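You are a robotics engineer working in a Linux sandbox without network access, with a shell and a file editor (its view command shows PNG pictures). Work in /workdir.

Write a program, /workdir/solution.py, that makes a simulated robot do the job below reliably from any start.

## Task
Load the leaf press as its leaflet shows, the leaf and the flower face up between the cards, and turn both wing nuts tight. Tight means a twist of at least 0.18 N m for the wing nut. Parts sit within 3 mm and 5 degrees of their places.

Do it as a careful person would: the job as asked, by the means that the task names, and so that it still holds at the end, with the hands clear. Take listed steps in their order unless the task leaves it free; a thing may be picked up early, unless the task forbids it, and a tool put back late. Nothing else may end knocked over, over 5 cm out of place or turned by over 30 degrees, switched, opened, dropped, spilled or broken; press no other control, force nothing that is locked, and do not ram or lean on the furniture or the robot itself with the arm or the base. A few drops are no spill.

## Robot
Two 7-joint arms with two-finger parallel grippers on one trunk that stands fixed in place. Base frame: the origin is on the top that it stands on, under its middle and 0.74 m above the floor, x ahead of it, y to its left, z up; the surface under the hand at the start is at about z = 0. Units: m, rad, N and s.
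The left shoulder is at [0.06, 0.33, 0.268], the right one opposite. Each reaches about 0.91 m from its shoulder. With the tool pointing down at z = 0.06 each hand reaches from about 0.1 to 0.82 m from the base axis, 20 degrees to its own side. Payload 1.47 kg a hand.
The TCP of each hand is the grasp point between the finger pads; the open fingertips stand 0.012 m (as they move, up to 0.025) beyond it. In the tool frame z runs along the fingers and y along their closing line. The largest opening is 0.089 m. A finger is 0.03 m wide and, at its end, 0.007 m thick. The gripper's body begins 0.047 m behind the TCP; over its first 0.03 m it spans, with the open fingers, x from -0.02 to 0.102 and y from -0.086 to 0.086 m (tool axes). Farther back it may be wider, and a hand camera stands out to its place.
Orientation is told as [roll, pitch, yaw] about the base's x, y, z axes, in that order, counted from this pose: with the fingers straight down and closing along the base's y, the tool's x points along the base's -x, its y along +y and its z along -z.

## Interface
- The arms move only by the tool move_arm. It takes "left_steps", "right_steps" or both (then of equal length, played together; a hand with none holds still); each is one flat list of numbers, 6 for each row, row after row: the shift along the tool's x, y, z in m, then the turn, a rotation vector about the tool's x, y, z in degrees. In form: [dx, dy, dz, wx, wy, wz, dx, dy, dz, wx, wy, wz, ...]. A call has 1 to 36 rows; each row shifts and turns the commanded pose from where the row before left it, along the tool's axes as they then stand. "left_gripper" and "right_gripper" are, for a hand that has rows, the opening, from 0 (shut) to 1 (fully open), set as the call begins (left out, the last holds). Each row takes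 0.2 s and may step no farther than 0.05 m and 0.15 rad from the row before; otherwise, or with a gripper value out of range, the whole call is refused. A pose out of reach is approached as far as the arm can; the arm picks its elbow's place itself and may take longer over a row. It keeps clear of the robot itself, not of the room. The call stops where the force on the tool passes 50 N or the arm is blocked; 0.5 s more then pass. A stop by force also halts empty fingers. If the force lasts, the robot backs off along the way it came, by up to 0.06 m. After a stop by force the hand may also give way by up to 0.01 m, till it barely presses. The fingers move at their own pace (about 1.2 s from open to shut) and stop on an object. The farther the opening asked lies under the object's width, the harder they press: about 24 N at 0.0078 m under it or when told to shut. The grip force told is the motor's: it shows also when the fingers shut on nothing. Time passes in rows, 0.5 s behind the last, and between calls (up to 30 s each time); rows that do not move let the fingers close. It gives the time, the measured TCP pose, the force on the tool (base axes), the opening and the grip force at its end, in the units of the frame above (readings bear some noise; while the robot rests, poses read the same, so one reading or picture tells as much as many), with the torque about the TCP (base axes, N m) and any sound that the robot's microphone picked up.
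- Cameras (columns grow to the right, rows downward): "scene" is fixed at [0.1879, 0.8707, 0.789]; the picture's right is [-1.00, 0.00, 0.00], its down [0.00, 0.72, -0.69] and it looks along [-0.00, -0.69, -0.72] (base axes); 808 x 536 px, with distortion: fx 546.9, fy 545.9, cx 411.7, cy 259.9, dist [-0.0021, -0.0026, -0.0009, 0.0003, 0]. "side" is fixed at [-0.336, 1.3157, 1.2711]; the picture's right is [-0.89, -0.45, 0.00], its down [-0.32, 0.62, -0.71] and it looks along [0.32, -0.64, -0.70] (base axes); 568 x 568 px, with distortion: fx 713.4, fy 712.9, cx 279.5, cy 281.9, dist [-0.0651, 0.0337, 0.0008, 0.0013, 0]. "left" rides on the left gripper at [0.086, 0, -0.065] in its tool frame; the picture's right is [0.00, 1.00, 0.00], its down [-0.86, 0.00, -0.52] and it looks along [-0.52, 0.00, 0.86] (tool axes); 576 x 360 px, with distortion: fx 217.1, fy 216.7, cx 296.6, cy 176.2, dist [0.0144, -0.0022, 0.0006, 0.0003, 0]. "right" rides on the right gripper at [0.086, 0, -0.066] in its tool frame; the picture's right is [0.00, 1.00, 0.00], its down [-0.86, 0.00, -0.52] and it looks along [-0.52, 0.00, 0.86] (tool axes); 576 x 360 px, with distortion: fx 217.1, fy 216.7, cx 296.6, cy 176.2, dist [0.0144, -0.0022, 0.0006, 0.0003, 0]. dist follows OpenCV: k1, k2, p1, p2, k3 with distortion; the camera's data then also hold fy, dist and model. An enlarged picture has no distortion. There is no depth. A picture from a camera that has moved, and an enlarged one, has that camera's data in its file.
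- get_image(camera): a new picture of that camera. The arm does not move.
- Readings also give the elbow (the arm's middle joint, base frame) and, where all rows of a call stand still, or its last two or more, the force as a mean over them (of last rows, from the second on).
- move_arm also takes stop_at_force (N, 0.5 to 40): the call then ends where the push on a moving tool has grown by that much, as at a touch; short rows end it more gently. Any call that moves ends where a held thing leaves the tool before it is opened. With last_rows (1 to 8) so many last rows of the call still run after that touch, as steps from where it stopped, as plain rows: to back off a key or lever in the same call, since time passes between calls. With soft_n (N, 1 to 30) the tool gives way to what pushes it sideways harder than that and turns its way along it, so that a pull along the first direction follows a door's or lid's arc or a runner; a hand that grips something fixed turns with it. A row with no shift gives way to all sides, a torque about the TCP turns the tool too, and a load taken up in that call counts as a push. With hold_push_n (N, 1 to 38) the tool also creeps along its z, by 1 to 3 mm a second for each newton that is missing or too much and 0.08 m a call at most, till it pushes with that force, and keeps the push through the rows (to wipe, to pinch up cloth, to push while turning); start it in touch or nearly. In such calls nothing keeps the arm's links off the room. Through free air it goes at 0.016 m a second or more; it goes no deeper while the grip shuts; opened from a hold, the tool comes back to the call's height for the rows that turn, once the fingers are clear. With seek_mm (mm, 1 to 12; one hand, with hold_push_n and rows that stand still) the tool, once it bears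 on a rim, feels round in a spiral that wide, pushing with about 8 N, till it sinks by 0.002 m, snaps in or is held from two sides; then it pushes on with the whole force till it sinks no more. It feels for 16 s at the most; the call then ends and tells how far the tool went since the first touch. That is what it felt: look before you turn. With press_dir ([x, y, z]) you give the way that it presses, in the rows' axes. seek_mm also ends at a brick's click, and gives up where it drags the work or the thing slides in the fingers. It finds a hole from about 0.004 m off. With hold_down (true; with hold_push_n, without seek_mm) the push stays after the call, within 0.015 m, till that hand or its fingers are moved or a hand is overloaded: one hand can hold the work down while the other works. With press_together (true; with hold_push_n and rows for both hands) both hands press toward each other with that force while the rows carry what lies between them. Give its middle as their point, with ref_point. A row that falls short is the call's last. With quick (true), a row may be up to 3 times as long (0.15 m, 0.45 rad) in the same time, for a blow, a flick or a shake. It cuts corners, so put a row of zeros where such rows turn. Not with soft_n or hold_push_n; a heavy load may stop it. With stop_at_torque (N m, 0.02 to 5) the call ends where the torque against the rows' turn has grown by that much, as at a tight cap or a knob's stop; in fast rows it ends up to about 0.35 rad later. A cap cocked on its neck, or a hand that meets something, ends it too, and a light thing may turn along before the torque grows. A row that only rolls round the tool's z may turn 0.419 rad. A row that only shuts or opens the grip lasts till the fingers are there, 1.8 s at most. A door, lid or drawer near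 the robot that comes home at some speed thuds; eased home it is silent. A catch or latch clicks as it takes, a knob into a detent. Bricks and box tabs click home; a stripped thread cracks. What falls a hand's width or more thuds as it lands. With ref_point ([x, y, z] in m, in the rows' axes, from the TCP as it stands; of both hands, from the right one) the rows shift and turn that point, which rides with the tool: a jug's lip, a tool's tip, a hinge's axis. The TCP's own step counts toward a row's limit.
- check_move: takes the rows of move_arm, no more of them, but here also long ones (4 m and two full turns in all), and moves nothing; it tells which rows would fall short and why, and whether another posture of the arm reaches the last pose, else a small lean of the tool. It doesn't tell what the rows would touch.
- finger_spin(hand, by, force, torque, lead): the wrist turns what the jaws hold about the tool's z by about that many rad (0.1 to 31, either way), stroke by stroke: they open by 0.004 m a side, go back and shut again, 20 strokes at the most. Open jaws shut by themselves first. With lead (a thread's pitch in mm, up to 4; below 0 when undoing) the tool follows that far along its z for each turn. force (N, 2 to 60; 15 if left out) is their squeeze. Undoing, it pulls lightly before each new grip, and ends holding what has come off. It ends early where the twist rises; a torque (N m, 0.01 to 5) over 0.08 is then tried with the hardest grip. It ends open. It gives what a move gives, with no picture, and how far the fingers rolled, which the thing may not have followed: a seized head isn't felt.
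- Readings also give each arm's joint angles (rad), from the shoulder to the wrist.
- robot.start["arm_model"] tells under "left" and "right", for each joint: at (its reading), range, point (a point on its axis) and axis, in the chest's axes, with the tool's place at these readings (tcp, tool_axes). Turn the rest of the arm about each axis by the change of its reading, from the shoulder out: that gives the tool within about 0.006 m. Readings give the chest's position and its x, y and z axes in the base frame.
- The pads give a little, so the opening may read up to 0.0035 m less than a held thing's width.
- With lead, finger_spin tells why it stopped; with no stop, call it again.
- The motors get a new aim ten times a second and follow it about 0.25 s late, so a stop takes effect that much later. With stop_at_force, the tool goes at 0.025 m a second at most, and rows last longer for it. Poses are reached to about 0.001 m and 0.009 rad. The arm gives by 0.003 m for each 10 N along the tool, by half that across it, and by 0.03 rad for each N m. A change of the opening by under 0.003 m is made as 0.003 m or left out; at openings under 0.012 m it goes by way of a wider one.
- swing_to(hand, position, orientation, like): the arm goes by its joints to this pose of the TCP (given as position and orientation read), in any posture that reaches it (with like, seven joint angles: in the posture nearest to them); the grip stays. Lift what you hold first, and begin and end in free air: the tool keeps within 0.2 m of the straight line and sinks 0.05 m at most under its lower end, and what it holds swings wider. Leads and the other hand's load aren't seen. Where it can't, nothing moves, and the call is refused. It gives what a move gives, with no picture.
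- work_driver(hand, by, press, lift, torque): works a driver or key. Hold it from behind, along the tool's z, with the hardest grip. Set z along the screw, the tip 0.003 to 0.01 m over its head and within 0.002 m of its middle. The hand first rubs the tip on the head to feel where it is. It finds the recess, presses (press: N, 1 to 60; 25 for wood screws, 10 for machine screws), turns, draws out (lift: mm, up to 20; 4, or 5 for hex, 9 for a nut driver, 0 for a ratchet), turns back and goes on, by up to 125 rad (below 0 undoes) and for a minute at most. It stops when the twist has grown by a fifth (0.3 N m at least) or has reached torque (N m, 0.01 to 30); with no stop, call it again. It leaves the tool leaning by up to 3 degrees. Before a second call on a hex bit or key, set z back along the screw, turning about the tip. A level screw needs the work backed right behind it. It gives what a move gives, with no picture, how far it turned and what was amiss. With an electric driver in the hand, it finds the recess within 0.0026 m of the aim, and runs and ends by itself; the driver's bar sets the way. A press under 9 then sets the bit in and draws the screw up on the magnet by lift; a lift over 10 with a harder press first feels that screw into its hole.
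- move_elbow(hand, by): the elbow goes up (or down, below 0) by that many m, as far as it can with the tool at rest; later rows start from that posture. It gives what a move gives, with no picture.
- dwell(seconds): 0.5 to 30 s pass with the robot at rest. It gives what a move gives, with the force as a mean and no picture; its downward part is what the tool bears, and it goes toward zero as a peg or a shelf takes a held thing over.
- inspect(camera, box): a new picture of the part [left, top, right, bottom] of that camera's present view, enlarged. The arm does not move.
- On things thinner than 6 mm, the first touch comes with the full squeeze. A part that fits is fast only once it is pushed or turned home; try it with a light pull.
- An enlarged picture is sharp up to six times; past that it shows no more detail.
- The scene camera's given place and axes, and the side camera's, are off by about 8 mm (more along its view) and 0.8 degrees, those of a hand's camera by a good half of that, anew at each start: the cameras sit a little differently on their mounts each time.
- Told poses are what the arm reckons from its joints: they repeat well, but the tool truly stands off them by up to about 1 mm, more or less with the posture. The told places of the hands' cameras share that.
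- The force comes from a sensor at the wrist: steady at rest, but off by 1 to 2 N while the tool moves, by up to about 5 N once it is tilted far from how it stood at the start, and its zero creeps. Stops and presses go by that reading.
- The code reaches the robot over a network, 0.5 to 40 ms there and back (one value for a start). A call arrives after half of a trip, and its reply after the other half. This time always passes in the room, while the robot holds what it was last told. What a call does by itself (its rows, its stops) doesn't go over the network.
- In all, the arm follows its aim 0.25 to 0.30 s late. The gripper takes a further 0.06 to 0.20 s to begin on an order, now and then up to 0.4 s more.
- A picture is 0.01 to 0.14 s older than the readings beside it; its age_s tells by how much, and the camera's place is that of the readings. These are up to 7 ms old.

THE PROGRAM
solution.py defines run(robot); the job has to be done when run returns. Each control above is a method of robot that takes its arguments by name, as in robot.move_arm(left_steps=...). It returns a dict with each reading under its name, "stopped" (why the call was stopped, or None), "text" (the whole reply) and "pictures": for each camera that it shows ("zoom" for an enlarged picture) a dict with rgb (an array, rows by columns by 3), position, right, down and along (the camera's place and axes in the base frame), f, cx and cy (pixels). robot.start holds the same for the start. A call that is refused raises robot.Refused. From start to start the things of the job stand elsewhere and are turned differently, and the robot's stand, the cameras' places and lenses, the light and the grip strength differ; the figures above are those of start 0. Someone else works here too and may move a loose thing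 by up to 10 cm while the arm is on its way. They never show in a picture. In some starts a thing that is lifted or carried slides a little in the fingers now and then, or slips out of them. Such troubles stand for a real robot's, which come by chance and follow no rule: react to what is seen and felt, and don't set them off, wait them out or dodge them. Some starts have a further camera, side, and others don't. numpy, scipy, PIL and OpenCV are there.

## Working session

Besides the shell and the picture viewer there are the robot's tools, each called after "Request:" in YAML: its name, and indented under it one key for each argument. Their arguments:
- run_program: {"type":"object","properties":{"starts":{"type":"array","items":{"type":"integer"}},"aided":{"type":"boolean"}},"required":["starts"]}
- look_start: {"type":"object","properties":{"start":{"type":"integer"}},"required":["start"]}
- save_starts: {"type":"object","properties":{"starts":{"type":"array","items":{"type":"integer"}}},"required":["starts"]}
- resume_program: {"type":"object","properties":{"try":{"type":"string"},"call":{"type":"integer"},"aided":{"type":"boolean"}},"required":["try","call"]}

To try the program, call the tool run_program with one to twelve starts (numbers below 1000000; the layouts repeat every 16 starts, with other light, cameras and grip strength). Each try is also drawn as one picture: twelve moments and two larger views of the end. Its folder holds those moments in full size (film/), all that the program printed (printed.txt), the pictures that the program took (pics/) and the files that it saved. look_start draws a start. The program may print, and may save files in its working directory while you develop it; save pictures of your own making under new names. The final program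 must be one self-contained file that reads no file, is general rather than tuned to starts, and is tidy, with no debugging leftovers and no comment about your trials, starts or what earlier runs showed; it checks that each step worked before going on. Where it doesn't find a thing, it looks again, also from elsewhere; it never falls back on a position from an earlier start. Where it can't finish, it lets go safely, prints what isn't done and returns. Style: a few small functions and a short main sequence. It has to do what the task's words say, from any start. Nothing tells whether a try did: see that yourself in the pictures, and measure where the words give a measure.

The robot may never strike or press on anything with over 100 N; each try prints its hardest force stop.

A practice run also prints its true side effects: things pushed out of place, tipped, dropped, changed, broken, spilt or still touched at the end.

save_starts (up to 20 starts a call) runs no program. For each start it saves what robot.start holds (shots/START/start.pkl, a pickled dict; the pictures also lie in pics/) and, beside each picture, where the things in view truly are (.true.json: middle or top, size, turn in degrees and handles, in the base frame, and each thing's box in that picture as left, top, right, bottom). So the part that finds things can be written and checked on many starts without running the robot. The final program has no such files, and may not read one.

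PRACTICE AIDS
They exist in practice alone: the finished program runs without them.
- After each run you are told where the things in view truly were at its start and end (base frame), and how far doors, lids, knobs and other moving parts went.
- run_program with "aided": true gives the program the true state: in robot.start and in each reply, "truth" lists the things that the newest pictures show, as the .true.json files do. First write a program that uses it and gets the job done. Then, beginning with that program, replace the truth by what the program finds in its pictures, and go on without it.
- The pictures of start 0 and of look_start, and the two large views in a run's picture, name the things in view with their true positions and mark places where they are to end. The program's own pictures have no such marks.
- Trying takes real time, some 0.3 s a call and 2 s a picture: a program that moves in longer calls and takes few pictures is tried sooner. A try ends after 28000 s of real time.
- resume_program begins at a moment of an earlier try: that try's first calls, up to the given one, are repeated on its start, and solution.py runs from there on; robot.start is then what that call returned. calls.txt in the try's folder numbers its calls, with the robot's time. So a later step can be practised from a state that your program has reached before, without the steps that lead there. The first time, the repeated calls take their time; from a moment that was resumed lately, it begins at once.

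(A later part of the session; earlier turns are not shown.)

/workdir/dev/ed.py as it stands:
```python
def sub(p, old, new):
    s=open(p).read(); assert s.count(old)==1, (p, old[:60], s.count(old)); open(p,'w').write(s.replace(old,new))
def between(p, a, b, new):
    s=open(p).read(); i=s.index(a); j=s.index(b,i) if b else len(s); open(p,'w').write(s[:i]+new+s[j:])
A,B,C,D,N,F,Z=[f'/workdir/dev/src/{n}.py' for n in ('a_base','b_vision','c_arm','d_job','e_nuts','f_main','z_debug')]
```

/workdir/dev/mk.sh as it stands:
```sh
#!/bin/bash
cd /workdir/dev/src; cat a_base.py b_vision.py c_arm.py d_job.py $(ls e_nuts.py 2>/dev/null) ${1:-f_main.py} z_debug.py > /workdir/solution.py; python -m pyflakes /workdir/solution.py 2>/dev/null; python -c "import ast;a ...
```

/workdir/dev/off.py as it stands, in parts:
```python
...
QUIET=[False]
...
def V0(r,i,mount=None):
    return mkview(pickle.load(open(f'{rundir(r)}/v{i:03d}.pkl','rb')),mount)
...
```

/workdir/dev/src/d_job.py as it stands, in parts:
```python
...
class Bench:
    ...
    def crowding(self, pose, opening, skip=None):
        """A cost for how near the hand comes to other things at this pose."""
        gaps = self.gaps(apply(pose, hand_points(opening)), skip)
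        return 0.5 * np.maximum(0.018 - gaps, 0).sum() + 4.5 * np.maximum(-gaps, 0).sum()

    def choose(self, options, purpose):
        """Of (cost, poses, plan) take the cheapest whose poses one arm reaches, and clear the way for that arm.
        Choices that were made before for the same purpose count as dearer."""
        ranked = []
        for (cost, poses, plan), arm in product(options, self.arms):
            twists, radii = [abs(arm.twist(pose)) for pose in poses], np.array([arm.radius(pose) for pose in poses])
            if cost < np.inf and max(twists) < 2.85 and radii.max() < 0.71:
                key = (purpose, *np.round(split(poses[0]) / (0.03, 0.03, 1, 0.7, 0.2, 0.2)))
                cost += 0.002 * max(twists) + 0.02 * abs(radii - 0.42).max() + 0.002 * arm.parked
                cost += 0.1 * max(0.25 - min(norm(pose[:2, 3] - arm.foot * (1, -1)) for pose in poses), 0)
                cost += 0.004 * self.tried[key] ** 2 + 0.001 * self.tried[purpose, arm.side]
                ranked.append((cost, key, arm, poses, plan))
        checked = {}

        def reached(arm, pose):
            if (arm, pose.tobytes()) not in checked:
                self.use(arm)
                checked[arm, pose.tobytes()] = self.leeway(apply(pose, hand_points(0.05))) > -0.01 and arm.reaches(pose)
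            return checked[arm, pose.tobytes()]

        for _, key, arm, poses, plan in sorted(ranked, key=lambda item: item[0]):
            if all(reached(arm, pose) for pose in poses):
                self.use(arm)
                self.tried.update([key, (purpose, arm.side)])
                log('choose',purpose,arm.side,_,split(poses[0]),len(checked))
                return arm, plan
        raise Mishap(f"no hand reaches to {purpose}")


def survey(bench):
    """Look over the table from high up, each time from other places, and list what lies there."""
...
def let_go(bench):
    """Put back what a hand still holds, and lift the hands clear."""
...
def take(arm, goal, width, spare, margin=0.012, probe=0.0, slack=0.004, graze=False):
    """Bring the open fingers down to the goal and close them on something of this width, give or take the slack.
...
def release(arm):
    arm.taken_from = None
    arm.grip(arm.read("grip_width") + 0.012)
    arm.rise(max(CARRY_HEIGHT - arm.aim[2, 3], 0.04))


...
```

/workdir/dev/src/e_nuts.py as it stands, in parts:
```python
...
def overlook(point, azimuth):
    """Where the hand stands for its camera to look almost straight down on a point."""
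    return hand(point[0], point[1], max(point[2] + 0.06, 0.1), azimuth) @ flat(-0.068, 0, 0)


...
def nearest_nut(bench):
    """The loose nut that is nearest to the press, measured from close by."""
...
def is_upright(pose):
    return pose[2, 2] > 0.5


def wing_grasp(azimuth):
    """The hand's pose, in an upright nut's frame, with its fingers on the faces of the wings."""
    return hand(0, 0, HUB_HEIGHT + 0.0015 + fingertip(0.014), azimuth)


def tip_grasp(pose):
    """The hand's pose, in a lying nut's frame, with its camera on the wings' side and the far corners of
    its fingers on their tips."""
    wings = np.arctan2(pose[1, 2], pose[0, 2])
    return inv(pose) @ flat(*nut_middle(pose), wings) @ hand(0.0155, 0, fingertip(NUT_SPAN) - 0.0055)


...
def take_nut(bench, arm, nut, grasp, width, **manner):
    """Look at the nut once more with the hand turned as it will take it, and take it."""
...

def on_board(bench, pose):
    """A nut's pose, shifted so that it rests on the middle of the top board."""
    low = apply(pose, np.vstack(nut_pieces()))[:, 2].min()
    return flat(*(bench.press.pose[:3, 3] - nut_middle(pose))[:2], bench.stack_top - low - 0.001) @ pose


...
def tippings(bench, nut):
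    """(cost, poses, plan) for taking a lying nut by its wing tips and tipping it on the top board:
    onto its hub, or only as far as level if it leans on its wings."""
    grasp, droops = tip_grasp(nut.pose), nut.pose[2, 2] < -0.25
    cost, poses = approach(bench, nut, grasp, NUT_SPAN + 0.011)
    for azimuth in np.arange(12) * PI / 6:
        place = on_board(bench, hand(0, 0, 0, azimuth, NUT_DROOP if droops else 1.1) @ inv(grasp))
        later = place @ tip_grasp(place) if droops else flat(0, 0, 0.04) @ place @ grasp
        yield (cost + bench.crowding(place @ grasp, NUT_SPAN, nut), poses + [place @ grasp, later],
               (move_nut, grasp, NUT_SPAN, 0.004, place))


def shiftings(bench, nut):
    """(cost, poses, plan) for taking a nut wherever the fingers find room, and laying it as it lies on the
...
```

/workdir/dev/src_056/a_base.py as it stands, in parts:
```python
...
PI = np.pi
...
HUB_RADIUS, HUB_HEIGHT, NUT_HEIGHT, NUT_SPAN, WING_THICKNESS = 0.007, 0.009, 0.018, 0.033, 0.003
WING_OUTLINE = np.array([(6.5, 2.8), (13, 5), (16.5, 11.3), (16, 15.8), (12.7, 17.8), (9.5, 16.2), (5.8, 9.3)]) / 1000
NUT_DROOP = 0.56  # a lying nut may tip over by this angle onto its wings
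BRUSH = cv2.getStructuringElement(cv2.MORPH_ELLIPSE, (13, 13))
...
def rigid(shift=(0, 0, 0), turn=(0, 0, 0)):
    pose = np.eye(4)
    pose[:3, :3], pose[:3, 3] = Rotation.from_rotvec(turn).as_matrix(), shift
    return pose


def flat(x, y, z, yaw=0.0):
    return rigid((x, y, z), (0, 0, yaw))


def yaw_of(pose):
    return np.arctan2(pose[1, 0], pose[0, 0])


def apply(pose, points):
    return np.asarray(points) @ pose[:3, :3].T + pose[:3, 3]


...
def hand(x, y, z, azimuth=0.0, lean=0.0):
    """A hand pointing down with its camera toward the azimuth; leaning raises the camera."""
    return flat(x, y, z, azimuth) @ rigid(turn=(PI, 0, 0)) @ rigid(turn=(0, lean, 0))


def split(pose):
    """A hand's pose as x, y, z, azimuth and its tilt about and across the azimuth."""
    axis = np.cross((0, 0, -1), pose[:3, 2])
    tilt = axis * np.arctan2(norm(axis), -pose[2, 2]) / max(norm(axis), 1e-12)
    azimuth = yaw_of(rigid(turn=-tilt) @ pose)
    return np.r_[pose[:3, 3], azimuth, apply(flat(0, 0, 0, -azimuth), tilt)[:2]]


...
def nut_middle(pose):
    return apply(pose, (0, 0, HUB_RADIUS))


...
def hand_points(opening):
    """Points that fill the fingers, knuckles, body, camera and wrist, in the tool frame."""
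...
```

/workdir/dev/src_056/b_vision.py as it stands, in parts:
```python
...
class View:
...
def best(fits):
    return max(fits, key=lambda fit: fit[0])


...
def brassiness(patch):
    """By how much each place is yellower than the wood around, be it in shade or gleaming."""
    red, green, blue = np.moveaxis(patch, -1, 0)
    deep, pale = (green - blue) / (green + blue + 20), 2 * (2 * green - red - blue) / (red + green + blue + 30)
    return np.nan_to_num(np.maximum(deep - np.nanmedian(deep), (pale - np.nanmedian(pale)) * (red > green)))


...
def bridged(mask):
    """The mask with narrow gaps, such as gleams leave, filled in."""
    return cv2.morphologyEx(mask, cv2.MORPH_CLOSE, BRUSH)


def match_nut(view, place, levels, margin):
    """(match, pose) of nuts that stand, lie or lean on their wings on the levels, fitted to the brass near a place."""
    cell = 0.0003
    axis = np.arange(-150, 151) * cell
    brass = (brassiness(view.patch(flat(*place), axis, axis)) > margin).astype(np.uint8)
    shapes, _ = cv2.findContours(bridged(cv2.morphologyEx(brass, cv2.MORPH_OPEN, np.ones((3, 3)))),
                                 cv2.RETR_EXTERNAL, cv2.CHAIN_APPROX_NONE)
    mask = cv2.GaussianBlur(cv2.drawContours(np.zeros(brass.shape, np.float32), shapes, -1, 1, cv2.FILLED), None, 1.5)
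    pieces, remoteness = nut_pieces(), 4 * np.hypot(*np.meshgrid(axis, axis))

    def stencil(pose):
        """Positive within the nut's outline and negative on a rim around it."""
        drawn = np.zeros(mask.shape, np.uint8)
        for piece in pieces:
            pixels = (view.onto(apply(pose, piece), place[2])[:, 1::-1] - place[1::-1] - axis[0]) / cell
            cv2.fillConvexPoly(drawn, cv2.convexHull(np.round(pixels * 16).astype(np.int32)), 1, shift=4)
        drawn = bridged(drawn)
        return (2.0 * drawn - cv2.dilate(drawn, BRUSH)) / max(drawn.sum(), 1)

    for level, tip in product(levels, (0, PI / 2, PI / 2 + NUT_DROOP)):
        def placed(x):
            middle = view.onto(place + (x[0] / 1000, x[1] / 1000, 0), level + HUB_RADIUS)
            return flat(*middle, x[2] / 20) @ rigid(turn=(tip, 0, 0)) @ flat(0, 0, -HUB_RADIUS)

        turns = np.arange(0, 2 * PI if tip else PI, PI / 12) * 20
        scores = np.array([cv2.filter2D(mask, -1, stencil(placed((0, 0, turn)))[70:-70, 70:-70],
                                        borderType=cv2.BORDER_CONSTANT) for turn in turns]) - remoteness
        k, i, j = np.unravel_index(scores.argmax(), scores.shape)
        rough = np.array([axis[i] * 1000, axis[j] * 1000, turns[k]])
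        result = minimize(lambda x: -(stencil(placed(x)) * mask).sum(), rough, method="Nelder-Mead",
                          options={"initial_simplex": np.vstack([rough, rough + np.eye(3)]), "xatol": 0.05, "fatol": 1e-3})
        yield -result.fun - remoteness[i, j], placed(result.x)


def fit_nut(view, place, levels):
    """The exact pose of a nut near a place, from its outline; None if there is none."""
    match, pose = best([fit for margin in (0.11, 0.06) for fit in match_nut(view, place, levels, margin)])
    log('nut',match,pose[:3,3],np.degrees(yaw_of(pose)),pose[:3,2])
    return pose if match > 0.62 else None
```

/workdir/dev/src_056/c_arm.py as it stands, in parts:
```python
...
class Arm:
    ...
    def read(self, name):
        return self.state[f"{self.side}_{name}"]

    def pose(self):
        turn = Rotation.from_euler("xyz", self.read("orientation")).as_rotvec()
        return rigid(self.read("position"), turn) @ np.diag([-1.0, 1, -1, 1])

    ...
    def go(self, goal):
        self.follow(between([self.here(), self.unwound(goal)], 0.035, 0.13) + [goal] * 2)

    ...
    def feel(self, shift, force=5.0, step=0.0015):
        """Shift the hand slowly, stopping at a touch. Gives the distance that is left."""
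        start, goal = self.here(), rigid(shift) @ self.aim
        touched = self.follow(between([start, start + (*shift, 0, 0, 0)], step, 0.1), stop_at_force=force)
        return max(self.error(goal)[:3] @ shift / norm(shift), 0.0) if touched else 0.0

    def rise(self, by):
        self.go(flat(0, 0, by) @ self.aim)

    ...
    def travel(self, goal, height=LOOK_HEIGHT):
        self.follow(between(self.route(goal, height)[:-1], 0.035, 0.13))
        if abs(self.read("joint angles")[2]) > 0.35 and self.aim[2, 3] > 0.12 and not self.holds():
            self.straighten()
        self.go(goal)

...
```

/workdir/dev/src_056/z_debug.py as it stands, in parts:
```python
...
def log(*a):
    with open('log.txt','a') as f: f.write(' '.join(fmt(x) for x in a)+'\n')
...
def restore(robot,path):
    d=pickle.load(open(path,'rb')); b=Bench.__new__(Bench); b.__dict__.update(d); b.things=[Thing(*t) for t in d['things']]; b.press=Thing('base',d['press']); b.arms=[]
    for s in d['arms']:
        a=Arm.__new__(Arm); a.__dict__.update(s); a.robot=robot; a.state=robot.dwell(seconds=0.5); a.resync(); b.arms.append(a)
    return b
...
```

```bash
cd /workdir && grep -n ' 540.3 s\| 540.[0-9] s\| 541.[0-9] s' runs/056_start120/calls.txt; cd dev && cat > e8.py <<'E'
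from ed import *
sub(D,'max(twists) < 2.85 and','max(twists) < 2.97 and')
sub(D,'cost += 0.002 * max(twists) + 0.02 * abs(radii - 0.42).max() + 0.002 * arm.parked',
 'cost += 0.002 * max(twists) + 0.15 * max(max(twists) - 2.85, 0)\n                cost += 0.02 * abs(radii - 0.42).max() + 0.002 * arm.parked')
E
python e8.py
cat > src/m_tip.py <<'E'


RAISE = [0.0]
_put = put_down
def put_down(arm, goal):
    w = arm.read('grip_width'); tipping = abs(split(goal)[5]) > 1
    if tipping:
        log('RES tip width', w, 'raise', RAISE[0])
    _put(arm, flat(0, 0, RAISE[0] * tipping) @ goal)

def state(bench):
    a = max(bench.arms, key=lambda a: a.state['t']); r = a.robot.get_image(camera=a.side)
    t = min((t for t in r['truth'] if t['name'] == 'wing nut'), key=lambda t: norm(np.array(t['centre'][:2]) - bench.press.pose[:2, 3]), default=None)
    return t and (np.round(apply(inv(bench.press.pose), t['centre']) * 1e3), t['tilt'], t.get('foot_top_z'))

def run(robot):
    bench = restore(robot, '/workdir/runs/056_start120/cp_6_0.pkl')
    rng = np.random.default_rng(1); n = 0
    for i in range(70):
        try:
            bench.tried.clear()
            nut = nearest_nut(bench); log('RES state', state(bench))
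            if is_upright(nut.pose):
                opts = [(0, [nut.pose @ wing_grasp(t), overlook(nut_middle(nut.pose), split(nut.pose @ wing_grasp(t))[3])], wing_grasp(t)) for t in (0, PI)]
                arm, g = bench.choose(opts, 'x')
                take_nut(bench, arm, nut, g, WING_THICKNESS, margin=0.007)
                az = split(arm.aim)[3]; p = bench.press.pose[:3, 3]
                s = 1 if np.sin(az - yaw_of(bench.press.pose)) > 0 else -1
                tips = flat(p[0], p[1], bench.stack_top + 0.016, az) @ rigid(turn=(0.95 * rng.choice((1, -1)), 0, 0)) @ hand(0, 0, 0)
                goal = tips @ flat(0, 0, -0.025)
                arm.go(flat(0, 0, 0.04) @ goal); arm.feel((0, 0, -0.043), 3, 0.003)
                release(arm); nut.pose = flat(p[0], p[1], bench.stack_top); log('RES laid')
            else:
                RAISE[0] = (0.0025, 0.0)[n % 3 == 2]; n += nut.pose[2, 2] > -0.25
                arm, (action, *details) = bench.choose([*shiftings(bench, nut), *tippings(bench, nut)], 'y')
                action(bench, arm, nut, *details)
        except Mishap as m:
            log('RES mishap', str(m)[:80]); let_go(bench)
            if 'left the tool' not in str(m) or 'row 20' not in str(m): survey(bench)
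E
./mk.sh m_tip.py
```

```text
356:356 540.3 s move_arm
357:357 540.3 s inspect
358:358 540.3 s inspect
359:359 540.5 s check_move
```

Request:
resume_program:
  try: "056_start120"
  call: 358
  aided: true

```text
start 120: the program crashed; ended at 3228 s after 1667 calls; force stops 0; side effects: none; picture: runs/057_start120/film.png
truly, at the start (base frame, m): press base middle [0.202, -0.046, 0.027], turned 47.0 degrees; corrugated card middle [0.294, 0.209, 0.016], turned 1.0 degrees; leaf blotter middle [0.296, -0.36, 0.016], turned -2.0 degrees; corrugated card middle [0.292, 0.295, 0.016], turned 1.0 degrees; flower blotter middle [0.295, 0.123, 0.016], turned 1.0 degrees; corrugated card middle [0.299, -0.274, 0.016], turned -2.0 degrees; top board middle [0.448, 0.473, 0.006], turned -179.0 degrees; wing nut middle [0.337, -0.096, 0.007], turned -25.0 degrees; wing nut middle [0.423, -0.118, 0.007], turned 31.0 degrees; leaf press leaflet middle [0.567, 0.026, 0.133], turned -93.0 degrees; short slatted rest middle [0.297, -0.317, 0.007], turned -92.0 degrees; long slatted rest middle [0.293, 0.252, 0.007], turned -89.0 degrees; root brew flagon middle [0.377, -0.475, 0.068], turned -90.0 degrees; airlock bell middle [0.252, -0.425, 0.016], turned -90.0 degrees
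truly, at the end (base frame, m): press base middle [0.203, -0.047, 0.027], turned 47.0 degrees; corrugated card middle [0.204, -0.047, 0.032], turned -133.0 degrees; corrugated card middle [0.204, -0.047, 0.025], turned -133.0 degrees; flower blotter middle [0.203, -0.047, 0.028], turned 47.0 degrees; corrugated card middle [0.203, -0.046, 0.018], turned 47.0 degrees; top board middle [0.203, -0.047, 0.04], turned 47.0 degrees; wing nut middle [0.185, -0.046, 0.052], turned 80.0 degrees; wing nut middle [0.423, -0.118, 0.007], turned 31.0 degrees; short slatted rest middle [0.297, -0.317, 0.007], turned -92.0 degrees; mesh screen middle [0.357, 0.733, 0.06], turned 0.0 degrees; mesh screen middle [0.357, 0.697, 0.06], turned 0.0 degrees; mesh screen middle [0.357, 0.769, 0.06], turned 0.0 degrees; mesh screen middle [0.357, 0.661, 0.06], turned 0.0 degrees; screen stand middle [0.357, 0.715, 0.018], turned -90.0 degrees; airlock bell middle [0.252, -0.425, 0.016], turned -90.0 degrees; safe roof middle [0.172, 0.745, 0.017], turned -90.0 degrees
Traceback (most recent call last):
  File "solution.py", line 1582, in run
    RAISE[0] = (0.0025, 0.0)[n % 3 == 2]; n += nut.pose[2, 2] > -0.25
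               ~~~~~~~~~~~~~^^^^^^^^^^^^
TypeError: tuple indices must be integers or slices, not numpy.bool
```

```bash
cd /workdir && grep -E '^RES|^took|left the tool|^nut ' runs/057_start120/log.txt | sed -E 's/ +/ /g; s/([0-9]\.[0-9]{4})[0-9]+/\1/g' | cut -c1-130 | grep -v '^nut' | head -90
```

```text
RES state [[ 55. -133. -8.] 90 [0 0.014]]
took 0.0327 0.033 16.7 0.0020 0.0042 [-0.7 0.9 3.2]
RES tip width 0.0327 raise 0.0025
RES state [[ 1. 5. 40.] 0 [0.046 0.064]]
took 0.0032 0.003 25.4 0 0 [0.2 -0.1 0.4]
RES laid
RES state [[ -4. -12. 40.] 0 [0.046 0.064]]
took 0.0032 0.003 25.2 0 0 [0.1 0.2 0.8]
RES laid
RES state [[ 2. 13. 40.] 0 [0.046 0.064]]
took 0.0032 0.003 25.5 0 0 [0.3 0.1 0.4]
RES laid
RES state [[ 2. 12. 40.] 0 [0.046 0.064]]
took 0.0032 0.003 24.9 0 0 [0.4 0.2 0.1]
RES laid
RES state [[ 1. 12. 40.] 0 [0.046 0.064]]
took 0.0032 0.003 25.2 0 0 [0.2 0.3 0.2]
RES laid
RES state [[ -2. -11. 40.] 0 [0.046 0.064]]
took 0.0032 0.003 24.7 0 0 [0.5 0.1 0.4]
RES laid
RES state [[ -1. -12. 40.] 0 [0.046 0.064]]
took 0.0032 0.003 25.7 0 0 [0.3 0.2 0.8]
 * 854.7 left [ 0.21 -0.0545 0.1097 -2.4656 -0.002 0.003 ] [0.3 0.7 0.3] elb 0.5611 stopped in row 3 (left hand): the held thing l
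RES mishap the left arm stopped short: stopped in row 3 (left hand): the held thing left th
RES state [[ -1. -18. 40.] 0 [0.046 0.064]]
took 0.0032 0.003 25.6 0 0 [0 0.4 0.7]
RES laid
RES state [[ 2. 12. 40.] 0 [0.046 0.064]]
took 0.0032 0.003 25.5 0 0 [0.1 0.4 0.6]
RES laid
RES state [[ 0. 14. 40.] 0 [0.046 0.064]]
took 0.0032 0.003 25.9 0 0 [0.2 0.4 0.4]
RES laid
RES state [[ -3. -12. 40.] 0 [0.046 0.064]]
took 0.0032 0.003 25.9 0 0 [0.4 0.3 0.3]
RES laid
RES state [[ -2. -11. 40.] 0 [0.046 0.064]]
took 0.0032 0.003 24.9 0 0 [0.3 0.2 0.4]
RES laid
RES state [[ 1. 11. 40.] 0 [0.046 0.064]]
took 0.0032 0.003 25.4 0 0 [-0.1 0.1 0.3]
RES laid
RES state [[ -4. -15. 40.] 0 [0.046 0.064]]
took 0.0032 0.003 25.4 0 0 [0.2 -0.2 0.5]
RES laid
RES state [[ -3. -10. 40.] 0 [0.046 0.064]]
took 0.0032 0.003 25.4 0 0 [0.1 0.1 0.3]
RES laid
RES state [[ 2. 11. 40.] 0 [0.046 0.064]]
took 0.0032 0.003 24.8 0 0 [0.1 0 0.1]
RES laid
RES state [[ -2. -11. 40.] 0 [0.046 0.064]]
took 0.0032 0.003 25.1 0 0 [-0.2 0.1 0.1]
RES laid
RES state [[ -2. -11. 40.] 0 [0.046 0.064]]
took 0.0032 0.003 25.6 0 0 [0 0.1 0.4]
RES laid
RES state [[ 0. 12. 40.] 0 [0.046 0.064]]
took 0.0032 0.003 25.6 0 0 [-0.1 -0.1 0.2]
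RES laid
RES state [[ 2. 12. 40.] 0 [0.046 0.064]]
took 0.0032 0.003 25.5 0 0 [0.3 0 0.4]
RES laid
RES state [[ -2. -11. 40.] 0 [0.046 0.064]]
took 0.0032 0.003 25.2 0 0 [0.1 0.1 0.8]
RES laid
RES state [[ -1. -10. 40.] 0 [0.046 0.064]]
took 0.0032 0.003 24.9 0 0 [-0.2 0.1 0.8]
RES laid
RES state [[-1. 14. 40.] 0 [0.046 0.064]]
took 0.0032 0.003 25.8 0 0 [0.1 -0.1 0.4]
RES laid
RES state [[ 1. 13. 40.] 0 [0.046 0.064]]
took 0.0032 0.003 24.9 0 0 [0.2 0.2 0.5]
RES laid
RES state [[-1. 14. 40.] 0 [0.046 0.064]]
took 0.0032 0.003 24.9 0 0 [0.1 0.1 0.6]
RES laid
RES state [[-1. 11. 40.] 0 [0.046 0.064]]
took 0.0032 0.003 25.2 0 0 [-0.1 -0.1 0.4]
RES laid
RES state [[-2. 13. 40.] 0 [0.046 0.064]]
took 0.0032 0.003 25.5 0 0 [0 0.1 0.6]
RES laid
RES state [[ 3. -13. 40.] 0 [0.046 0.064]]
took 0.0032 0.003 25.5 0 0 [-0.3 0.2 0]
RES laid
RES state [[ -1. -15. 40.] 0 [0.046 0.064]]
took 0.0032 0.003 25.1 0 0 [-0.2 0 0.5]
```

```bash
cd /workdir && grep -E '^RES|^took|left the tool' runs/057_start120/log.txt | sed -E 's/ +/ /g; s/([0-9]\.[0-9]{4})[0-9]+/\1/g' | cut -c1-130 | grep -vE 'RES laid|took 0.0032| 0 \[0.046 0.064' | head -40; grep -c 'RES laid' runs/057_start120/log.txt; ls -la --time-style=full-iso runs/057_start120/v000.pkl runs/057_start120/log.txt
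```

```text
RES state [[ 55. -133. -8.] 90 [0 0.014]]
took 0.0327 0.033 16.7 0.0020 0.0042 [-0.7 0.9 3.2]
RES tip width 0.0327 raise 0.0025
 * 854.7 left [ 0.21 -0.0545 0.1097 -2.4656 -0.002 0.003 ] [0.3 0.7 0.3] elb 0.5611 stopped in row 3 (left hand): the held thing l
RES mishap the left arm stopped short: stopped in row 3 (left hand): the held thing left th
 * 2492 left [ 0.2126 -0.0558 0.1101 -2.2216 -0.001 -0.003 ] [-0.4 0.3 0.3] elb 0.561 stopped in row 3 (left hand): the held thing
RES mishap the left arm stopped short: stopped in row 3 (left hand): the held thing left th
 * 3147 right [ 0.2121 -0.056 0.1096 0.8766 0. 0.003 ] [1.1 0 -0.1] elb 0.5611 stopped in row 3 (right hand): the held thing left 
RES mishap the right arm stopped short: stopped in row 3 (right hand): the held thing left 
RES state [[-14. 15. 37.] 122 [0.041 0.063]]
62
-rw-r--r-- 1 agent agent  28042 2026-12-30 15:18:42.184205574 +0000 runs/057_start120/log.txt
-rw-r--r-- 1 agent agent 621465 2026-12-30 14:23:13.204610527 +0000 runs/057_start120/v000.pkl
```

```bash
cd /workdir/dev && python - <<'E'
from ed import *
P='/workdir/dev/src/m_tip.py'
between(P,'def run(robot):',None,'''def run(robot):
    bench = restore(robot, '/workdir/runs/056_start120/cp_6_0.pkl')
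    n = 0; ups = 0
    level = flat(0, 0, 0.007) @ rigid(turn=(PI / 2, 0, 0)) @ flat(0, 0, -0.007)
    gs = [flat(0, 0, 0.0113) @ rigid(turn=(s * 0.47, 0, 0)) @ flat(0, 0, -0.0113) @ tip_grasp(level) for s in (1, -1)]
    g0 = min(gs, key=lambda g: g[2, 2])
    for i in range(30):
        try:
            bench.tried.clear()
            nut = nearest_nut(bench); log('RES state', state(bench))
            if is_upright(nut.pose):
                ups += 1
                if ups > 3: return
                opts = []
                for t in (0, PI):
                    g = flat(0, 0, 0, t) @ g0; goal = nut.pose @ g
                    place = on_board(bench, hand(0, 0, 0, split(goal)[3], 0) @ inv(g))
                    opts.append((bench.crowding(goal, 0.044, nut), [goal, rigid(-0.07 * goal[:3, 2]) @ goal, place @ g], (goal, place @ g)))
                arm, (goal, down) = bench.choose(opts, 'x')
                arm.travel(flat(0, 0, 0.03) @ rigid(-0.07 * goal[:3, 2]) @ goal)
                take(arm, goal, NUT_SPAN, 0.003, 0.011); arm.rise(0.02)
                _put(arm, flat(0, 0, 0.002) @ down); nut.pose = flat(*bench.press.pose[:2, 3], bench.stack_top); log('RES laid')
            else:
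                ups = 0
                RAISE[0] = 0.0 if n % 4 == 3 else 0.0025; n += int(nut.pose[2, 2] > -0.25)
                arm, (action, *details) = bench.choose([*shiftings(bench, nut), *tippings(bench, nut)], 'y')
                action(bench, arm, nut, *details)
        except Mishap as m:
            log('RES mishap', str(m)[:80]); let_go(bench)
            if 'row 20' not in str(m): survey(bench)
''')
E
./mk.sh m_tip.py; python - <<'E'
import sys; sys.path.insert(0,'/workdir/dev')
from off import *
level = flat(0, 0, 0.007) @ rigid(turn=(PI / 2, 0, 0)) @ flat(0, 0, -0.007)
gs = [flat(0, 0, 0.0113) @ rigid(turn=(s * 0.47, 0, 0)) @ flat(0, 0, -0.0113) @ tip_grasp(level) for s in (1, -1)]
for g in gs: print(split(g), g[2,2], apply(g,hand_points(0.044))[:,2].min())
E
```

```text
[ 0.      0.0119  0.0299 -1.5708 -0.     -1.1008] -0.4528862853790685 0.006005979964653661
[ 0.      0.022   0.0127 -1.5708 -0.     -2.0408] 0.45288628537906805 -0.16776357461790148
```

Request:
resume_program:
  try: "056_start120"
  call: 358
  aided: true

```text
start 120: the program ran to its end; ended at 2238 s after 962 calls; force stops 0; side effects: none; picture: runs/058_start120/film.png
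truly, at the start (base frame, m): press base middle [0.202, -0.046, 0.027], turned 47.0 degrees; corrugated card middle [0.294, 0.209, 0.016], turned 1.0 degrees; leaf blotter middle [0.296, -0.36, 0.016], turned -2.0 degrees; corrugated card middle [0.292, 0.295, 0.016], turned 1.0 degrees; flower blotter middle [0.295, 0.123, 0.016], turned 1.0 degrees; corrugated card middle [0.299, -0.274, 0.016], turned -2.0 degrees; top board middle [0.448, 0.473, 0.006], turned -179.0 degrees; wing nut middle [0.337, -0.096, 0.007], turned -25.0 degrees; wing nut middle [0.423, -0.118, 0.007], turned 31.0 degrees; leaf press leaflet middle [0.567, 0.026, 0.133], turned -93.0 degrees; short slatted rest middle [0.297, -0.317, 0.007], turned -92.0 degrees; long slatted rest middle [0.293, 0.252, 0.007], turned -89.0 degrees; root brew flagon middle [0.377, -0.475, 0.068], turned -90.0 degrees; airlock bell middle [0.252, -0.425, 0.016], turned -90.0 degrees
truly, at the end (base frame, m): press base middle [0.202, -0.046, 0.027], turned 47.0 degrees; corrugated card middle [0.203, -0.045, 0.032], turned -133.0 degrees; leaf blotter middle [0.202, -0.047, 0.021], turned 47.0 degrees; corrugated card middle [0.203, -0.046, 0.025], turned -133.0 degrees; flower blotter middle [0.202, -0.047, 0.028], turned 47.0 degrees; corrugated card middle [0.201, -0.045, 0.018], turned 47.0 degrees; top board middle [0.202, -0.045, 0.04], turned 47.0 degrees; wing nut middle [0.202, -0.048, 0.052], turned 29.0 degrees; wing nut middle [0.194, -0.027, 0.052], turned 5.0 degrees; short slatted rest middle [0.297, -0.317, 0.007], turned -92.0 degrees; long slatted rest middle [0.293, 0.252, 0.007], turned -89.0 degrees; red airlock middle [0.417, -0.652, 0.051], turned -90.0 degrees; airlock block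 middle [0.417, -0.69, 0.017], turned -90.0 degrees; flower brew flagon middle [0.377, -0.905, 0.068], turned -90.0 degrees; leaf press leaflet middle [0.567, 0.026, 0.133], turned -93.0 degrees; root brew flagon middle [0.377, -0.475, 0.068], turned -90.0 degrees
```

```bash
cd /workdir && grep -E '^RES|^took|^nut |^action|^survey' runs/058_start120/log.txt | sed -E 's/ +/ /g; s/([0-9]\.[0-9]{4})[0-9]+/\1/g' | cut -c1-130 | head -150; ls -la --time-style=full-iso runs/058_start120/v000.pkl runs/058_start120/log.txt
```

```text
nut 0.8766 [ 0.3408 -0.0879 0.007 ] -24.15 [-0.4092 -0.9125 0. ]
RES state [[ 55. -133. -8.] 90 [0 0.014]]
nut 0.8956 [ 0.3407 -0.088 0.007 ] -24.44 [-0.4138 -0.9104 0. ]
took 0.0327 0.033 16.3 0.0020 0.0042 [0.1 0.4 3.5]
RES tip width 0.0327 raise 0.0025
nut 0.8167 [ 0.2008 -0.0399 0.045 ] 29.32 [0. 0. 1.]
RES state [[ 3. 6. 40.] 0 [0.046 0.064]]
took 0.0327 0.033 16.3 0 0 [-0.1 0.2 3.3]
RES laid
nut 0.8598 [ 0.2 -0.0402 0.0557] -150.9 [-0.4121 0.7403 -0.5312]
RES state [[ 5. 14. 37.] 122 [0.041 0.063]]
nut 0.9077 [ 0.2005 -0.04 0.0557] -150.6 [-0.4156 0.7383 -0.5312]
took 0.0327 0.033 16.5 0.0028 0.0042 [0.4 0.7 2.6]
nut 0.868 [ 0.2051 -0.0459 0.0557] 84.35 [ 0.8431 -0.0834 -0.5312]
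RES state [[ 7. -7. 37.] 122 [0.041 0.063]]
nut 0.9078 [ 0.2049 -0.0459 0.0557] 85.08 [ 0.8441 -0.0726 -0.5312]
took 0.0327 0.033 16.7 0.0037 0.0042 [0.1 -0.5 2.9]
nut 0.815 [ 0.196 -0.0486 0.0557] 92.18 [ 0.8466 0.0322 -0.5312]
RES state [[-2. -2. 37.] 90 [0.04 0.064]]
nut 0.8643 [ 0.1945 -0.0485 0.052 ] 90.49 [1. 0.0086 0. ]
RES mishap the nut does not lie as it did
survey nut 0.00(423,-118,0) nut 0.00(201,-48,0) base 0.00(205,-45,48)
nut 0.8243 [ 0.196 -0.0488 0.0557] 91.44 [ 0.847 0.0212 -0.5312]
RES state [[-4. -1. 37.] 90 [0.04 0.064]]
nut 0.8637 [ 0.1945 -0.0485 0.052 ] 90.59 [0.9999 0.0102 0. ]
RES mishap the nut does not lie as it did
survey nut 0.00(423,-118,0) nut 0.00(199,-52,0) base 0.00(202,-44,48)
nut 0.8052 [ 0.1948 -0.0489 0.052 ] 91.23 [0.9998 0.0214 0. ]
RES state [[-3. -3. 37.] 90 [0.04 0.064]]
nut 0.8686 [ 0.1946 -0.0488 0.052 ] 91.3 [0.9997 0.0227 0. ]
took 0.0321 0.033 16.7 0.0027 0.0042 [0.3 -0.7 2.9]
RES tip width 0.0321 raise 0.0025
nut 0.811 [ 0.2042 -0.0486 0.045 ] 53.29 [0. 0. 1.]
RES state [[-1. -3. 40.] 0 [0.046 0.064]]
took 0.0327 0.033 16.9 0 0 [-0.5 0.9 0]
RES laid
nut 0.8642 [ 0.2069 -0.0489 0.0557] 54.27 [ 0.6878 -0.4947 -0.5312]
RES state [[ 1. -13. 37.] 122 [0.041 0.063]]
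nut 0.8987 [ 0.2068 -0.0489 0.0557] 53.75 [ 0.6833 -0.501 -0.5312]
took 0.0327 0.033 16.6 0.0026 0.0042 [-0.5 -0.8 2.8]
nut 0.8547 [ 0.2041 -0.0376 0.052 ] -2.682 [-0.0468 -0.9989 0. ]
RES state [[ 0. -2. 37.] 90 [0.04 0.064]]
nut 0.855 [ 0.2048 -0.0374 0.052 ] -3.213 [-0.056 -0.9984 0. ]
took 0.0321 0.033 15.5 0.0024 0.0042 [0.4 0.7 2.7]
RES tip width 0.0321 raise 0.0025
nut 0.8614 [ 0.1996 -0.0418 0.045 ] 12.95 [0. 0. 1.]
RES state [[-0. 4. 40.] 0 [0.046 0.064]]
took 0.0327 0.033 17.2 0 0 [0.7 0.2 0.2]
RES laid
nut 0.8624 [ 0.2017 -0.0396 0.0557] -166.8 [-0.1928 0.825 -0.5312]
RES state [[ 8. 10. 37.] 122 [0.041 0.063]]
nut 0.9087 [ 0.2018 -0.0397 0.0557] -167 [-0.1903 0.8256 -0.5312]
took 0.0327 0.033 16.5 0.0033 0.0042 [0.5 -0.9 3.2]
nut 0.8341 [ 0.1975 -0.0511 0.052 ] 122 [0.8483 0.5295 0. ]
RES state [[ 1. -3. 37.] 90 [0.04 0.064]]
nut 0.8618 [ 0.1975 -0.0511 0.052 ] 121.6 [0.8513 0.5246 0. ]
took 0.0321 0.033 15.4 0.0024 0.0042 [1.1 1 2.3]
RES tip width 0.0321 raise 0
nut 0.7937 [ 0.2054 -0.05 0.045 ] 46.24 [0. 0. 1.]
RES state [[-1. -5. 40.] 0 [0.046 0.064]]
took 0.0327 0.033 16.2 0 0 [0.9 0.7 -0.1]
RES laid
nut 0.8633 [ 0.1991 -0.041 0.0557] -133.5 [-0.6143 0.5835 -0.5312]
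RES state [[ 0. 13. 37.] 122 [0.041 0.063]]
nut 0.8996 [ 0.1995 -0.041 0.0557] -134 [-0.6099 0.5881 -0.5312]
took 0.0327 0.033 16.2 0.0036 0.0042 [0.8 -0.5 2.8]
nut 0.8637 [ 0.2074 -0.0439 0.0557] 90.04 [ 0.8473 0.0007 -0.5312]
RES state [[ 9. -9. 37.] 122 [0.041 0.063]]
nut 0.9097 [ 0.2073 -0.0441 0.0557] 89.9 [ 0.8473 -0.0014 -0.5312]
took 0.0327 0.033 17 0.0035 0.0042 [0.6 -0.5 3.1]
nut 0.8158 [ 0.1966 -0.0471 0.0557] 92.73 [ 0.8463 0.0404 -0.5312]
RES state [[-1. -3. 37.] 90 [0.04 0.064]]
nut 0.8667 [ 0.1951 -0.0471 0.052 ] 91.8 [0.9995 0.0314 0. ]
RES mishap the nut does not lie as it did
survey nut 0.00(201,-50,0) nut 0.00(423,-117,0) base 0.00(205,-44,48)
nut 0.8097 [ 0.1952 -0.0472 0.052 ] 91.72 [0.9995 0.03 0. ]
RES state [[-2. -1. 37.] 90 [0.04 0.064]]
nut 0.8635 [ 0.195 -0.0473 0.052 ] 91.22 [0.9998 0.0214 0. ]
took 0.0321 0.033 17.1 0.0029 0.0042 [1.5 1 2.6]
RES tip width 0.0321 raise 0.0025
nut 0.8044 [ 0.2065 -0.0493 0.045 ] 51.23 [0. 0. 1.]
RES state [[-2. -3. 40.] 0 [0.046 0.064]]
took 0.0327 0.033 16.6 0 0 [1.5 0.9 0]
RES laid
nut 0.8589 [ 0.2003 -0.0408 0.0557] -133 [-0.6194 0.578 -0.5312]
RES state [[ 0. 15. 37.] 122 [0.041 0.063]]
nut 0.9052 [ 0.2008 -0.0405 0.0557] -133.4 [-0.616 0.5817 -0.5312]
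took 0.0327 0.033 16.3 0.0033 0.0042 [1.6 1.3 2.2]
nut 0.8161 [ 0.1991 -0.0473 0.0557] 91.32 [ 0.847 0.0196 -0.5312]
RES state [[-1. -2. 37.] 90 [0.04 0.064]]
nut 0.8639 [ 0.1977 -0.0474 0.052 ] 90.52 [1. 0.0091 0. ]
RES mishap the nut does not lie as it did
survey nut 0.00(423,-118,0) nut 0.00(203,-47,0) base 0.00(202,-45,45)
nut 0.8158 [ 0.1988 -0.0475 0.0557] 92.28 [ 0.8466 0.0338 -0.5312]
RES state [[ 1. -4. 37.] 90 [0.04 0.064]]
nut 0.8606 [ 0.1978 -0.0474 0.052 ] 90.83 [0.9999 0.0144 0. ]
RES mishap the nut does not lie as it did
survey nut 0.00(423,-118,0) nut 0.00(203,-51,0) base 0.00(202,-45,48)
nut 0.8054 [ 0.1979 -0.0474 0.052 ] 91.01 [0.9998 0.0176 0. ]
RES state [[ 1. -4. 37.] 90 [0.04 0.064]]
nut 0.866 [ 0.1975 -0.047 0.052 ] 90.66 [0.9999 0.0116 0. ]
took 0.0321 0.033 18.6 0.0028 0.0042 [1.1 -0.9 2.6]
RES tip width 0.0321 raise 0.0025
nut 0.8161 [ 0.2037 -0.0482 0.045 ] 57.98 [0. 0. 1.]
RES state [[-2. -2. 40.] 0 [0.046 0.064]]
took 0.0327 0.033 16.4 0 0 [-0.8 0.5 0.2]
RES laid
nut 0.8636 [ 0.2081 -0.0478 0.0557] 58.68 [ 0.7238 -0.4405 -0.5312]
RES state [[ 3. -13. 37.] 122 [0.041 0.063]]
nut 0.8961 [ 0.2079 -0.048 0.0557] 58.24 [ 0.7204 -0.4459 -0.5312]
took 0.0327 0.033 15.7 0.0024 0.0042 [-0.8 0.6 2.9]
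nut 0.8477 [ 0.205 -0.0384 0.0557] -1.134 [-0.0168 -0.8471 -0.5312]
RES state [[ 1. -2. 37.] 90 [0.04 0.064]]
nut 0.8561 [ 0.2048 -0.0375 0.052 ] -1.738 [-0.0303 -0.9995 0. ]
RES mishap the nut does not lie as it did
survey nut 0.00(205,-45,0) nut 0.00(423,-119,0) base 0.00(202,-45,48)
nut 0.8738 [ 0.205 -0.0375 0.052 ] 2.79 [ 0.0487 -0.9988 0. ]
RES state [[ 1. -2. 37.] 90 [0.04 0.064]]
nut 0.8622 [ 0.2049 -0.0373 0.052 ] -1.092 [-0.0191 -0.9998 0. ]
took 0.0321 0.033 16.3 0.0027 0.0042 [-0.5 1.4 3]
RES tip width 0.0321 raise 0.0025
nut 0.8655 [ 0.1999 -0.0421 0.045 ] 7.372 [0. 0. 1.]
RES state [[ 1. 4. 40.] 0 [0.046 0.064]]
took 0.0327 0.033 16.5 0 0 [-0.9 1.4 0]
RES laid
nut 0.8659 [ 0.2037 -0.0498 0.0557] 7.167 [ 0.1057 -0.8406 -0.5312]
RES state [[ -9. -10. 37.] 122 [0.041 0.063]]
nut 0.9044 [ 0.2035 -0.05 0.0557] 7.796 [ 0.1149 -0.8394 -0.5312]
took 0.0327 0.033 16.2 0.0023 0.0042 [-0.4 1 3]
nut 0.5912 [ 0.1995 -0.0441 0.045 ] 80.08 [0. 0. 1.]
nut 0.8754 [ 0.4183 -0.1102 0.007 ] 31.47 [ 0.522 -0.8529 0. ]
RES state [[-2. -2. 37.] 90 [0.04 0.064]]
nut 0.8889 [ 0.4184 -0.1102 0.007 ] 31.52 [ 0.5228 -0.8524 0. ]
took 0.0327 0.033 16.9 0.0019 0.0042 [0.5 0.1 2.7]
RES tip width 0.0327 raise 0
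-rw-r--r-- 1 agent agent  19220 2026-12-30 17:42:37.880377197 +0000 runs/058_start120/log.txt
-rw-r--r-- 1 agent agent 621465 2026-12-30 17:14:31.099947687 +0000 runs/058_start120/v000.pkl
```

```bash
cd /workdir/dev && grep -B1 -E '^nut 0.(5912|815 |8243|8158|8161 |8477)' ../runs/058_start120/log.txt | grep pic | tr '\n' ' '; ids=$(grep -B1 -E '^nut 0.(5912|815 |8243|8158|8477)' ../runs/058_start120/log.txt | grep pic | awk '{print $2}'); python off.py 058_start120 3 $ids
```

```text
pic 7 pic 15 pic 40 pic 53 pic 61 pic 71 pic 74 pic 87 
```

View /workdir/dev/a.png

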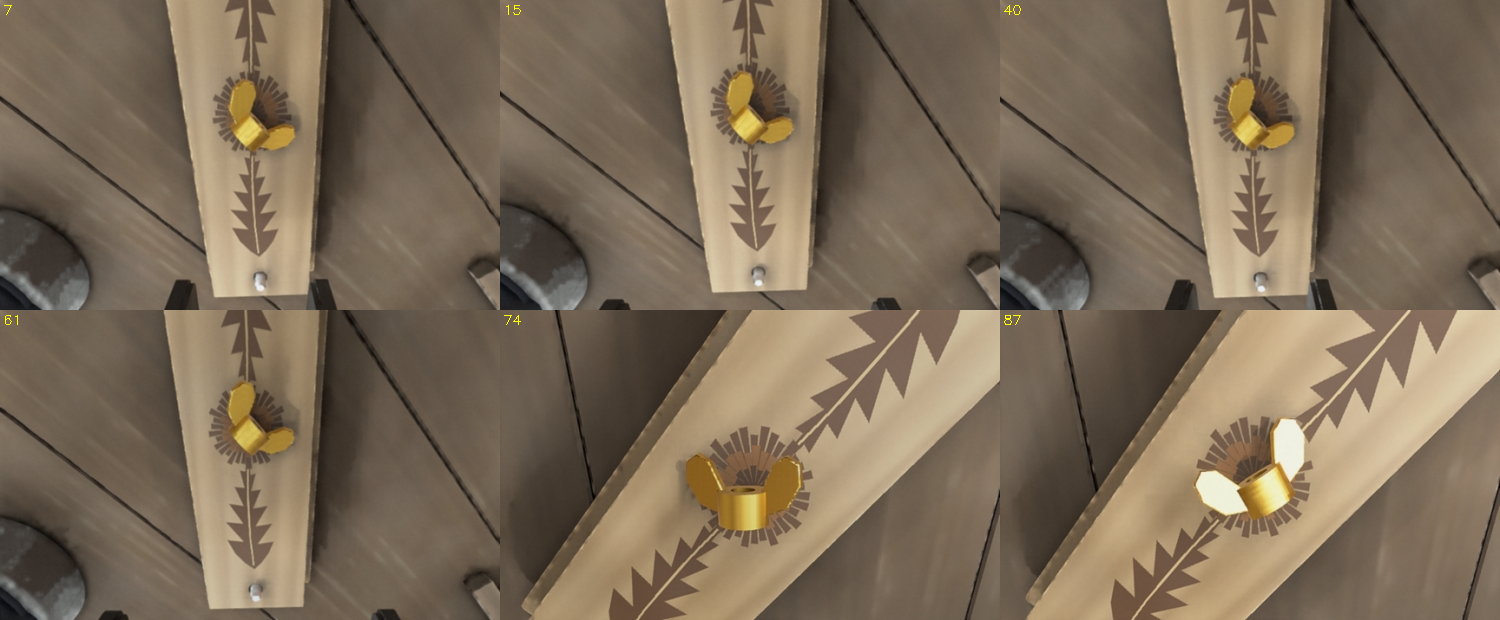

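```bash
cd /workdir/dev && cp src/b_vision.py /tmp/b_old.py && cat > e9.py <<'E'
from ed import *
sub(A,'NUT_DROOP = 0.56  # a lying nut may tip over by this angle onto its wings','NUT_DROOP, NUT_ROLL = 0.56, 0.34  # a lying nut may tip over onto both wings, or roll onto one, by these angles')
between(B,'def match_nut','    pieces, remoteness','''def match_nut(view, place, levels, margin, glare):
    """(match, pose) of nuts that stand, lie or lean on their wings on the levels, fitted to what near a place is
    brassier than the margin or brighter than the glare. A roll onto one wing is left out of the pose."""
    cell = 0.0003
    axis = np.arange(-150, 151) * cell
    patch = view.patch(flat(*place), axis, axis)
    brass = ((brassiness(patch) > margin) | (patch[..., 1] > glare)).astype(np.uint8)
    shapes, _ = cv2.findContours(bridged(cv2.morphologyEx(brass, cv2.MORPH_OPEN, np.ones((3, 3)))),
                                 cv2.RETR_EXTERNAL, cv2.CHAIN_APPROX_NONE)
    mask = cv2.GaussianBlur(cv2.drawContours(np.zeros(brass.shape, np.float32), shapes, -1, 1, cv2.FILLED), None, 1.5)
''')
sub(B,'''    for level, tip in product(levels, (0, PI / 2, PI / 2 + NUT_DROOP)):
''','''    attitudes = ((0, 0), (PI / 2 + NUT_DROOP, 0), (PI / 2, 0), (PI / 2, NUT_ROLL), (PI / 2, -NUT_ROLL))
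    for level, (tip, roll) in product(levels, attitudes):
''')
sub(B,'@ rigid(turn=(tip, 0, 0)) @ flat(0, 0, -HUB_RADIUS)','@ rigid(turn=(tip, 0, 0)) @ flat(0, 0, -HUB_RADIUS, roll)')
sub(B,'yield -result.fun - remoteness[i, j], placed(result.x)','yield -result.fun - remoteness[i, j], placed(result.x) @ flat(0, 0, 0, -roll)')
sub(B,'best([fit for margin in (0.11, 0.06) for fit in match_nut(view, place, levels, margin)])','best([fit for limits in ((0.11, 255), (0.06, 255), (0.11, 230)) for fit in match_nut(view, place, levels, *limits)])')
sub(N,'bench.stack_top - low - 0.001) @ pose','bench.stack_top - low + clearance) @ pose')
sub(N,'''def on_board(bench, pose):
    """A nut's pose, shifted so that it rests on the middle of the top board."""''','''def on_board(bench, pose, clearance=-0.001):
    """A nut's pose, shifted to the middle of the top board, with this clearance beneath it."""''')
sub(N,'''        place = on_board(bench, hand(0, 0, 0, azimuth, NUT_DROOP if droops else 1.1) @ inv(grasp))
        later = place @ tip_grasp(place) if droops else flat(0, 0, 0.04) @ place @ grasp
''','''        if droops:
            place = on_board(bench, hand(0, 0, 0, azimuth, NUT_DROOP) @ inv(grasp))
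            later = place @ tip_grasp(place)
        else:
            place = on_board(bench, hand(0, 0, 0, azimuth, 1.1) @ inv(grasp), 0.0015)
            later = flat(0, 0, 0.04) @ place @ grasp
''')
E
python e9.py; cat > t45.py <<'E'
from off import *
import re,time
from multiprocessing import Pool
QUIET[0]=True
cv2.setNumThreads(1)
jobs=[]
for d in sorted(glob.glob('/workdir/runs/045*')+glob.glob('/workdir/runs/05[168]*')):
    r=d.split('/')[-1]; L=open(d+'/log.txt').read()
    for m in re.finditer(r'pic (\d+)\nnut (\S+) \[\s*(\S+)\s+(\S+)\s+(\S+?)\s*\] (\S+) \[\s*(\S+)\s+(\S+)\s+(\S+?)\s*\]',L):
        jobs.append((r,int(m.group(1)),float(m.group(2)),np.array([float(x) for x in m.groups()[2:5]]),np.array([float(x) for x in m.groups()[6:9]])))
def work(j):
    r,i,old,p,z=j; v=V0(r,i); place=p+0.007*z; lv=(0.045,) if place[2]>0.035 else (0,); t=time.time()
    fits=[(m,pose,lim) for lim in ((0.11, 255), (0.06, 255), (0.11, 230)) for m,pose in match_nut(v,place,lv,*lim)]
    m,pose,lim=max(fits,key=lambda f:f[0])
    T=[t_ for t_ in v.truth if t_['name']=='wing nut' and norm(np.array(t_['centre'][:2])-place[:2])<0.02]
    return r,i,old,m,lim,z[2],pose[2,2],norm(nut_middle(pose)-place)*1e3,np.degrees(np.arccos(np.clip(z@pose[:3,2],-1,1))),(T[0]['tilt'],T[0]['foot_top_z']) if T else None,time.time()-t
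if __name__=='__main__':
    print(len(jobs))
    R=Pool(6).map(work,jobs); pickle.dump(R,open('t45.pkl','wb'))
    for x in R:
        r,i,old,m,lim,z0,z1,dp,da,T,t=x
        if (old>0.62)!=(m>0.62) or m>0.62 and (abs(z0-z1)>0.2 or dp>1.2 or da>4 or lim[1]<255 and m-old>0.03) or T and m>0.62 and abs(np.cos(np.radians(T[0]))-z1)>0.3: print(r,i,'%.2f→%.2f'%(old,m),lim,'z %.2f→%.2f dp %.1f da %.0f'%(z0,z1,dp,da),T)
    print(np.mean([x[-1] for x in R]))
E
nproc; time timeout 560 python t45.py
```

```text
2
447
real	9m20.017s
user	0m0.525s
sys	0m0.063s
```

```bash
cd /workdir/dev && pkill -f t45.py; grep -n 'NUT_ROLL\|glare' src/*.py | cut -c1-140; python - <<'E'
import sys,time; sys.path.insert(0,'/workdir/dev')
from off import *
for i,p in ((87,(0.1995,-0.0441,0.052)),(7,(0.2,-0.048,0.052)),(74,(0.205,-0.04,0.052))):
    t=time.time(); fit_nut(V0('058_start120',i),np.array(p),(0.045,)); print(time.time()-t)
E
```

```text
src/a_base.py:30:NUT_DROOP, NUT_ROLL = 0.56, 0.34  # a lying nut may tip over onto both wings, or roll onto one, by these angles
src/b_vision.py:320:def match_nut(view, place, levels, margin, glare):
src/b_vision.py:322:    brassier than the margin or brighter than the glare. A roll onto one wing is left out of the pose."""
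src/b_vision.py:326:    brass = ((brassiness(patch) > margin) | (patch[..., 1] > glare)).astype(np.uint8)
src/b_vision.py:341:    attitudes = ((0, 0), (PI / 2 + NUT_DROOP, 0), (PI / 2, 0), (PI / 2, NUT_ROLL), (PI / 2, -NUT_ROLL))
nut 0.8697 [ 0.1969 -0.0396  0.052 ] 33.71 [ 0.555  -0.8318  0.    ]
3.0552873611450195
nut 0.8861 [ 0.1947 -0.0486  0.052 ] 88.91 [ 0.9998 -0.019   0.    ]
2.83095383644104
nut 0.886 [ 0.2051 -0.0371  0.052 ] 1.003 [ 0.0175 -0.9998  0.    ]
2.9468462467193604
```

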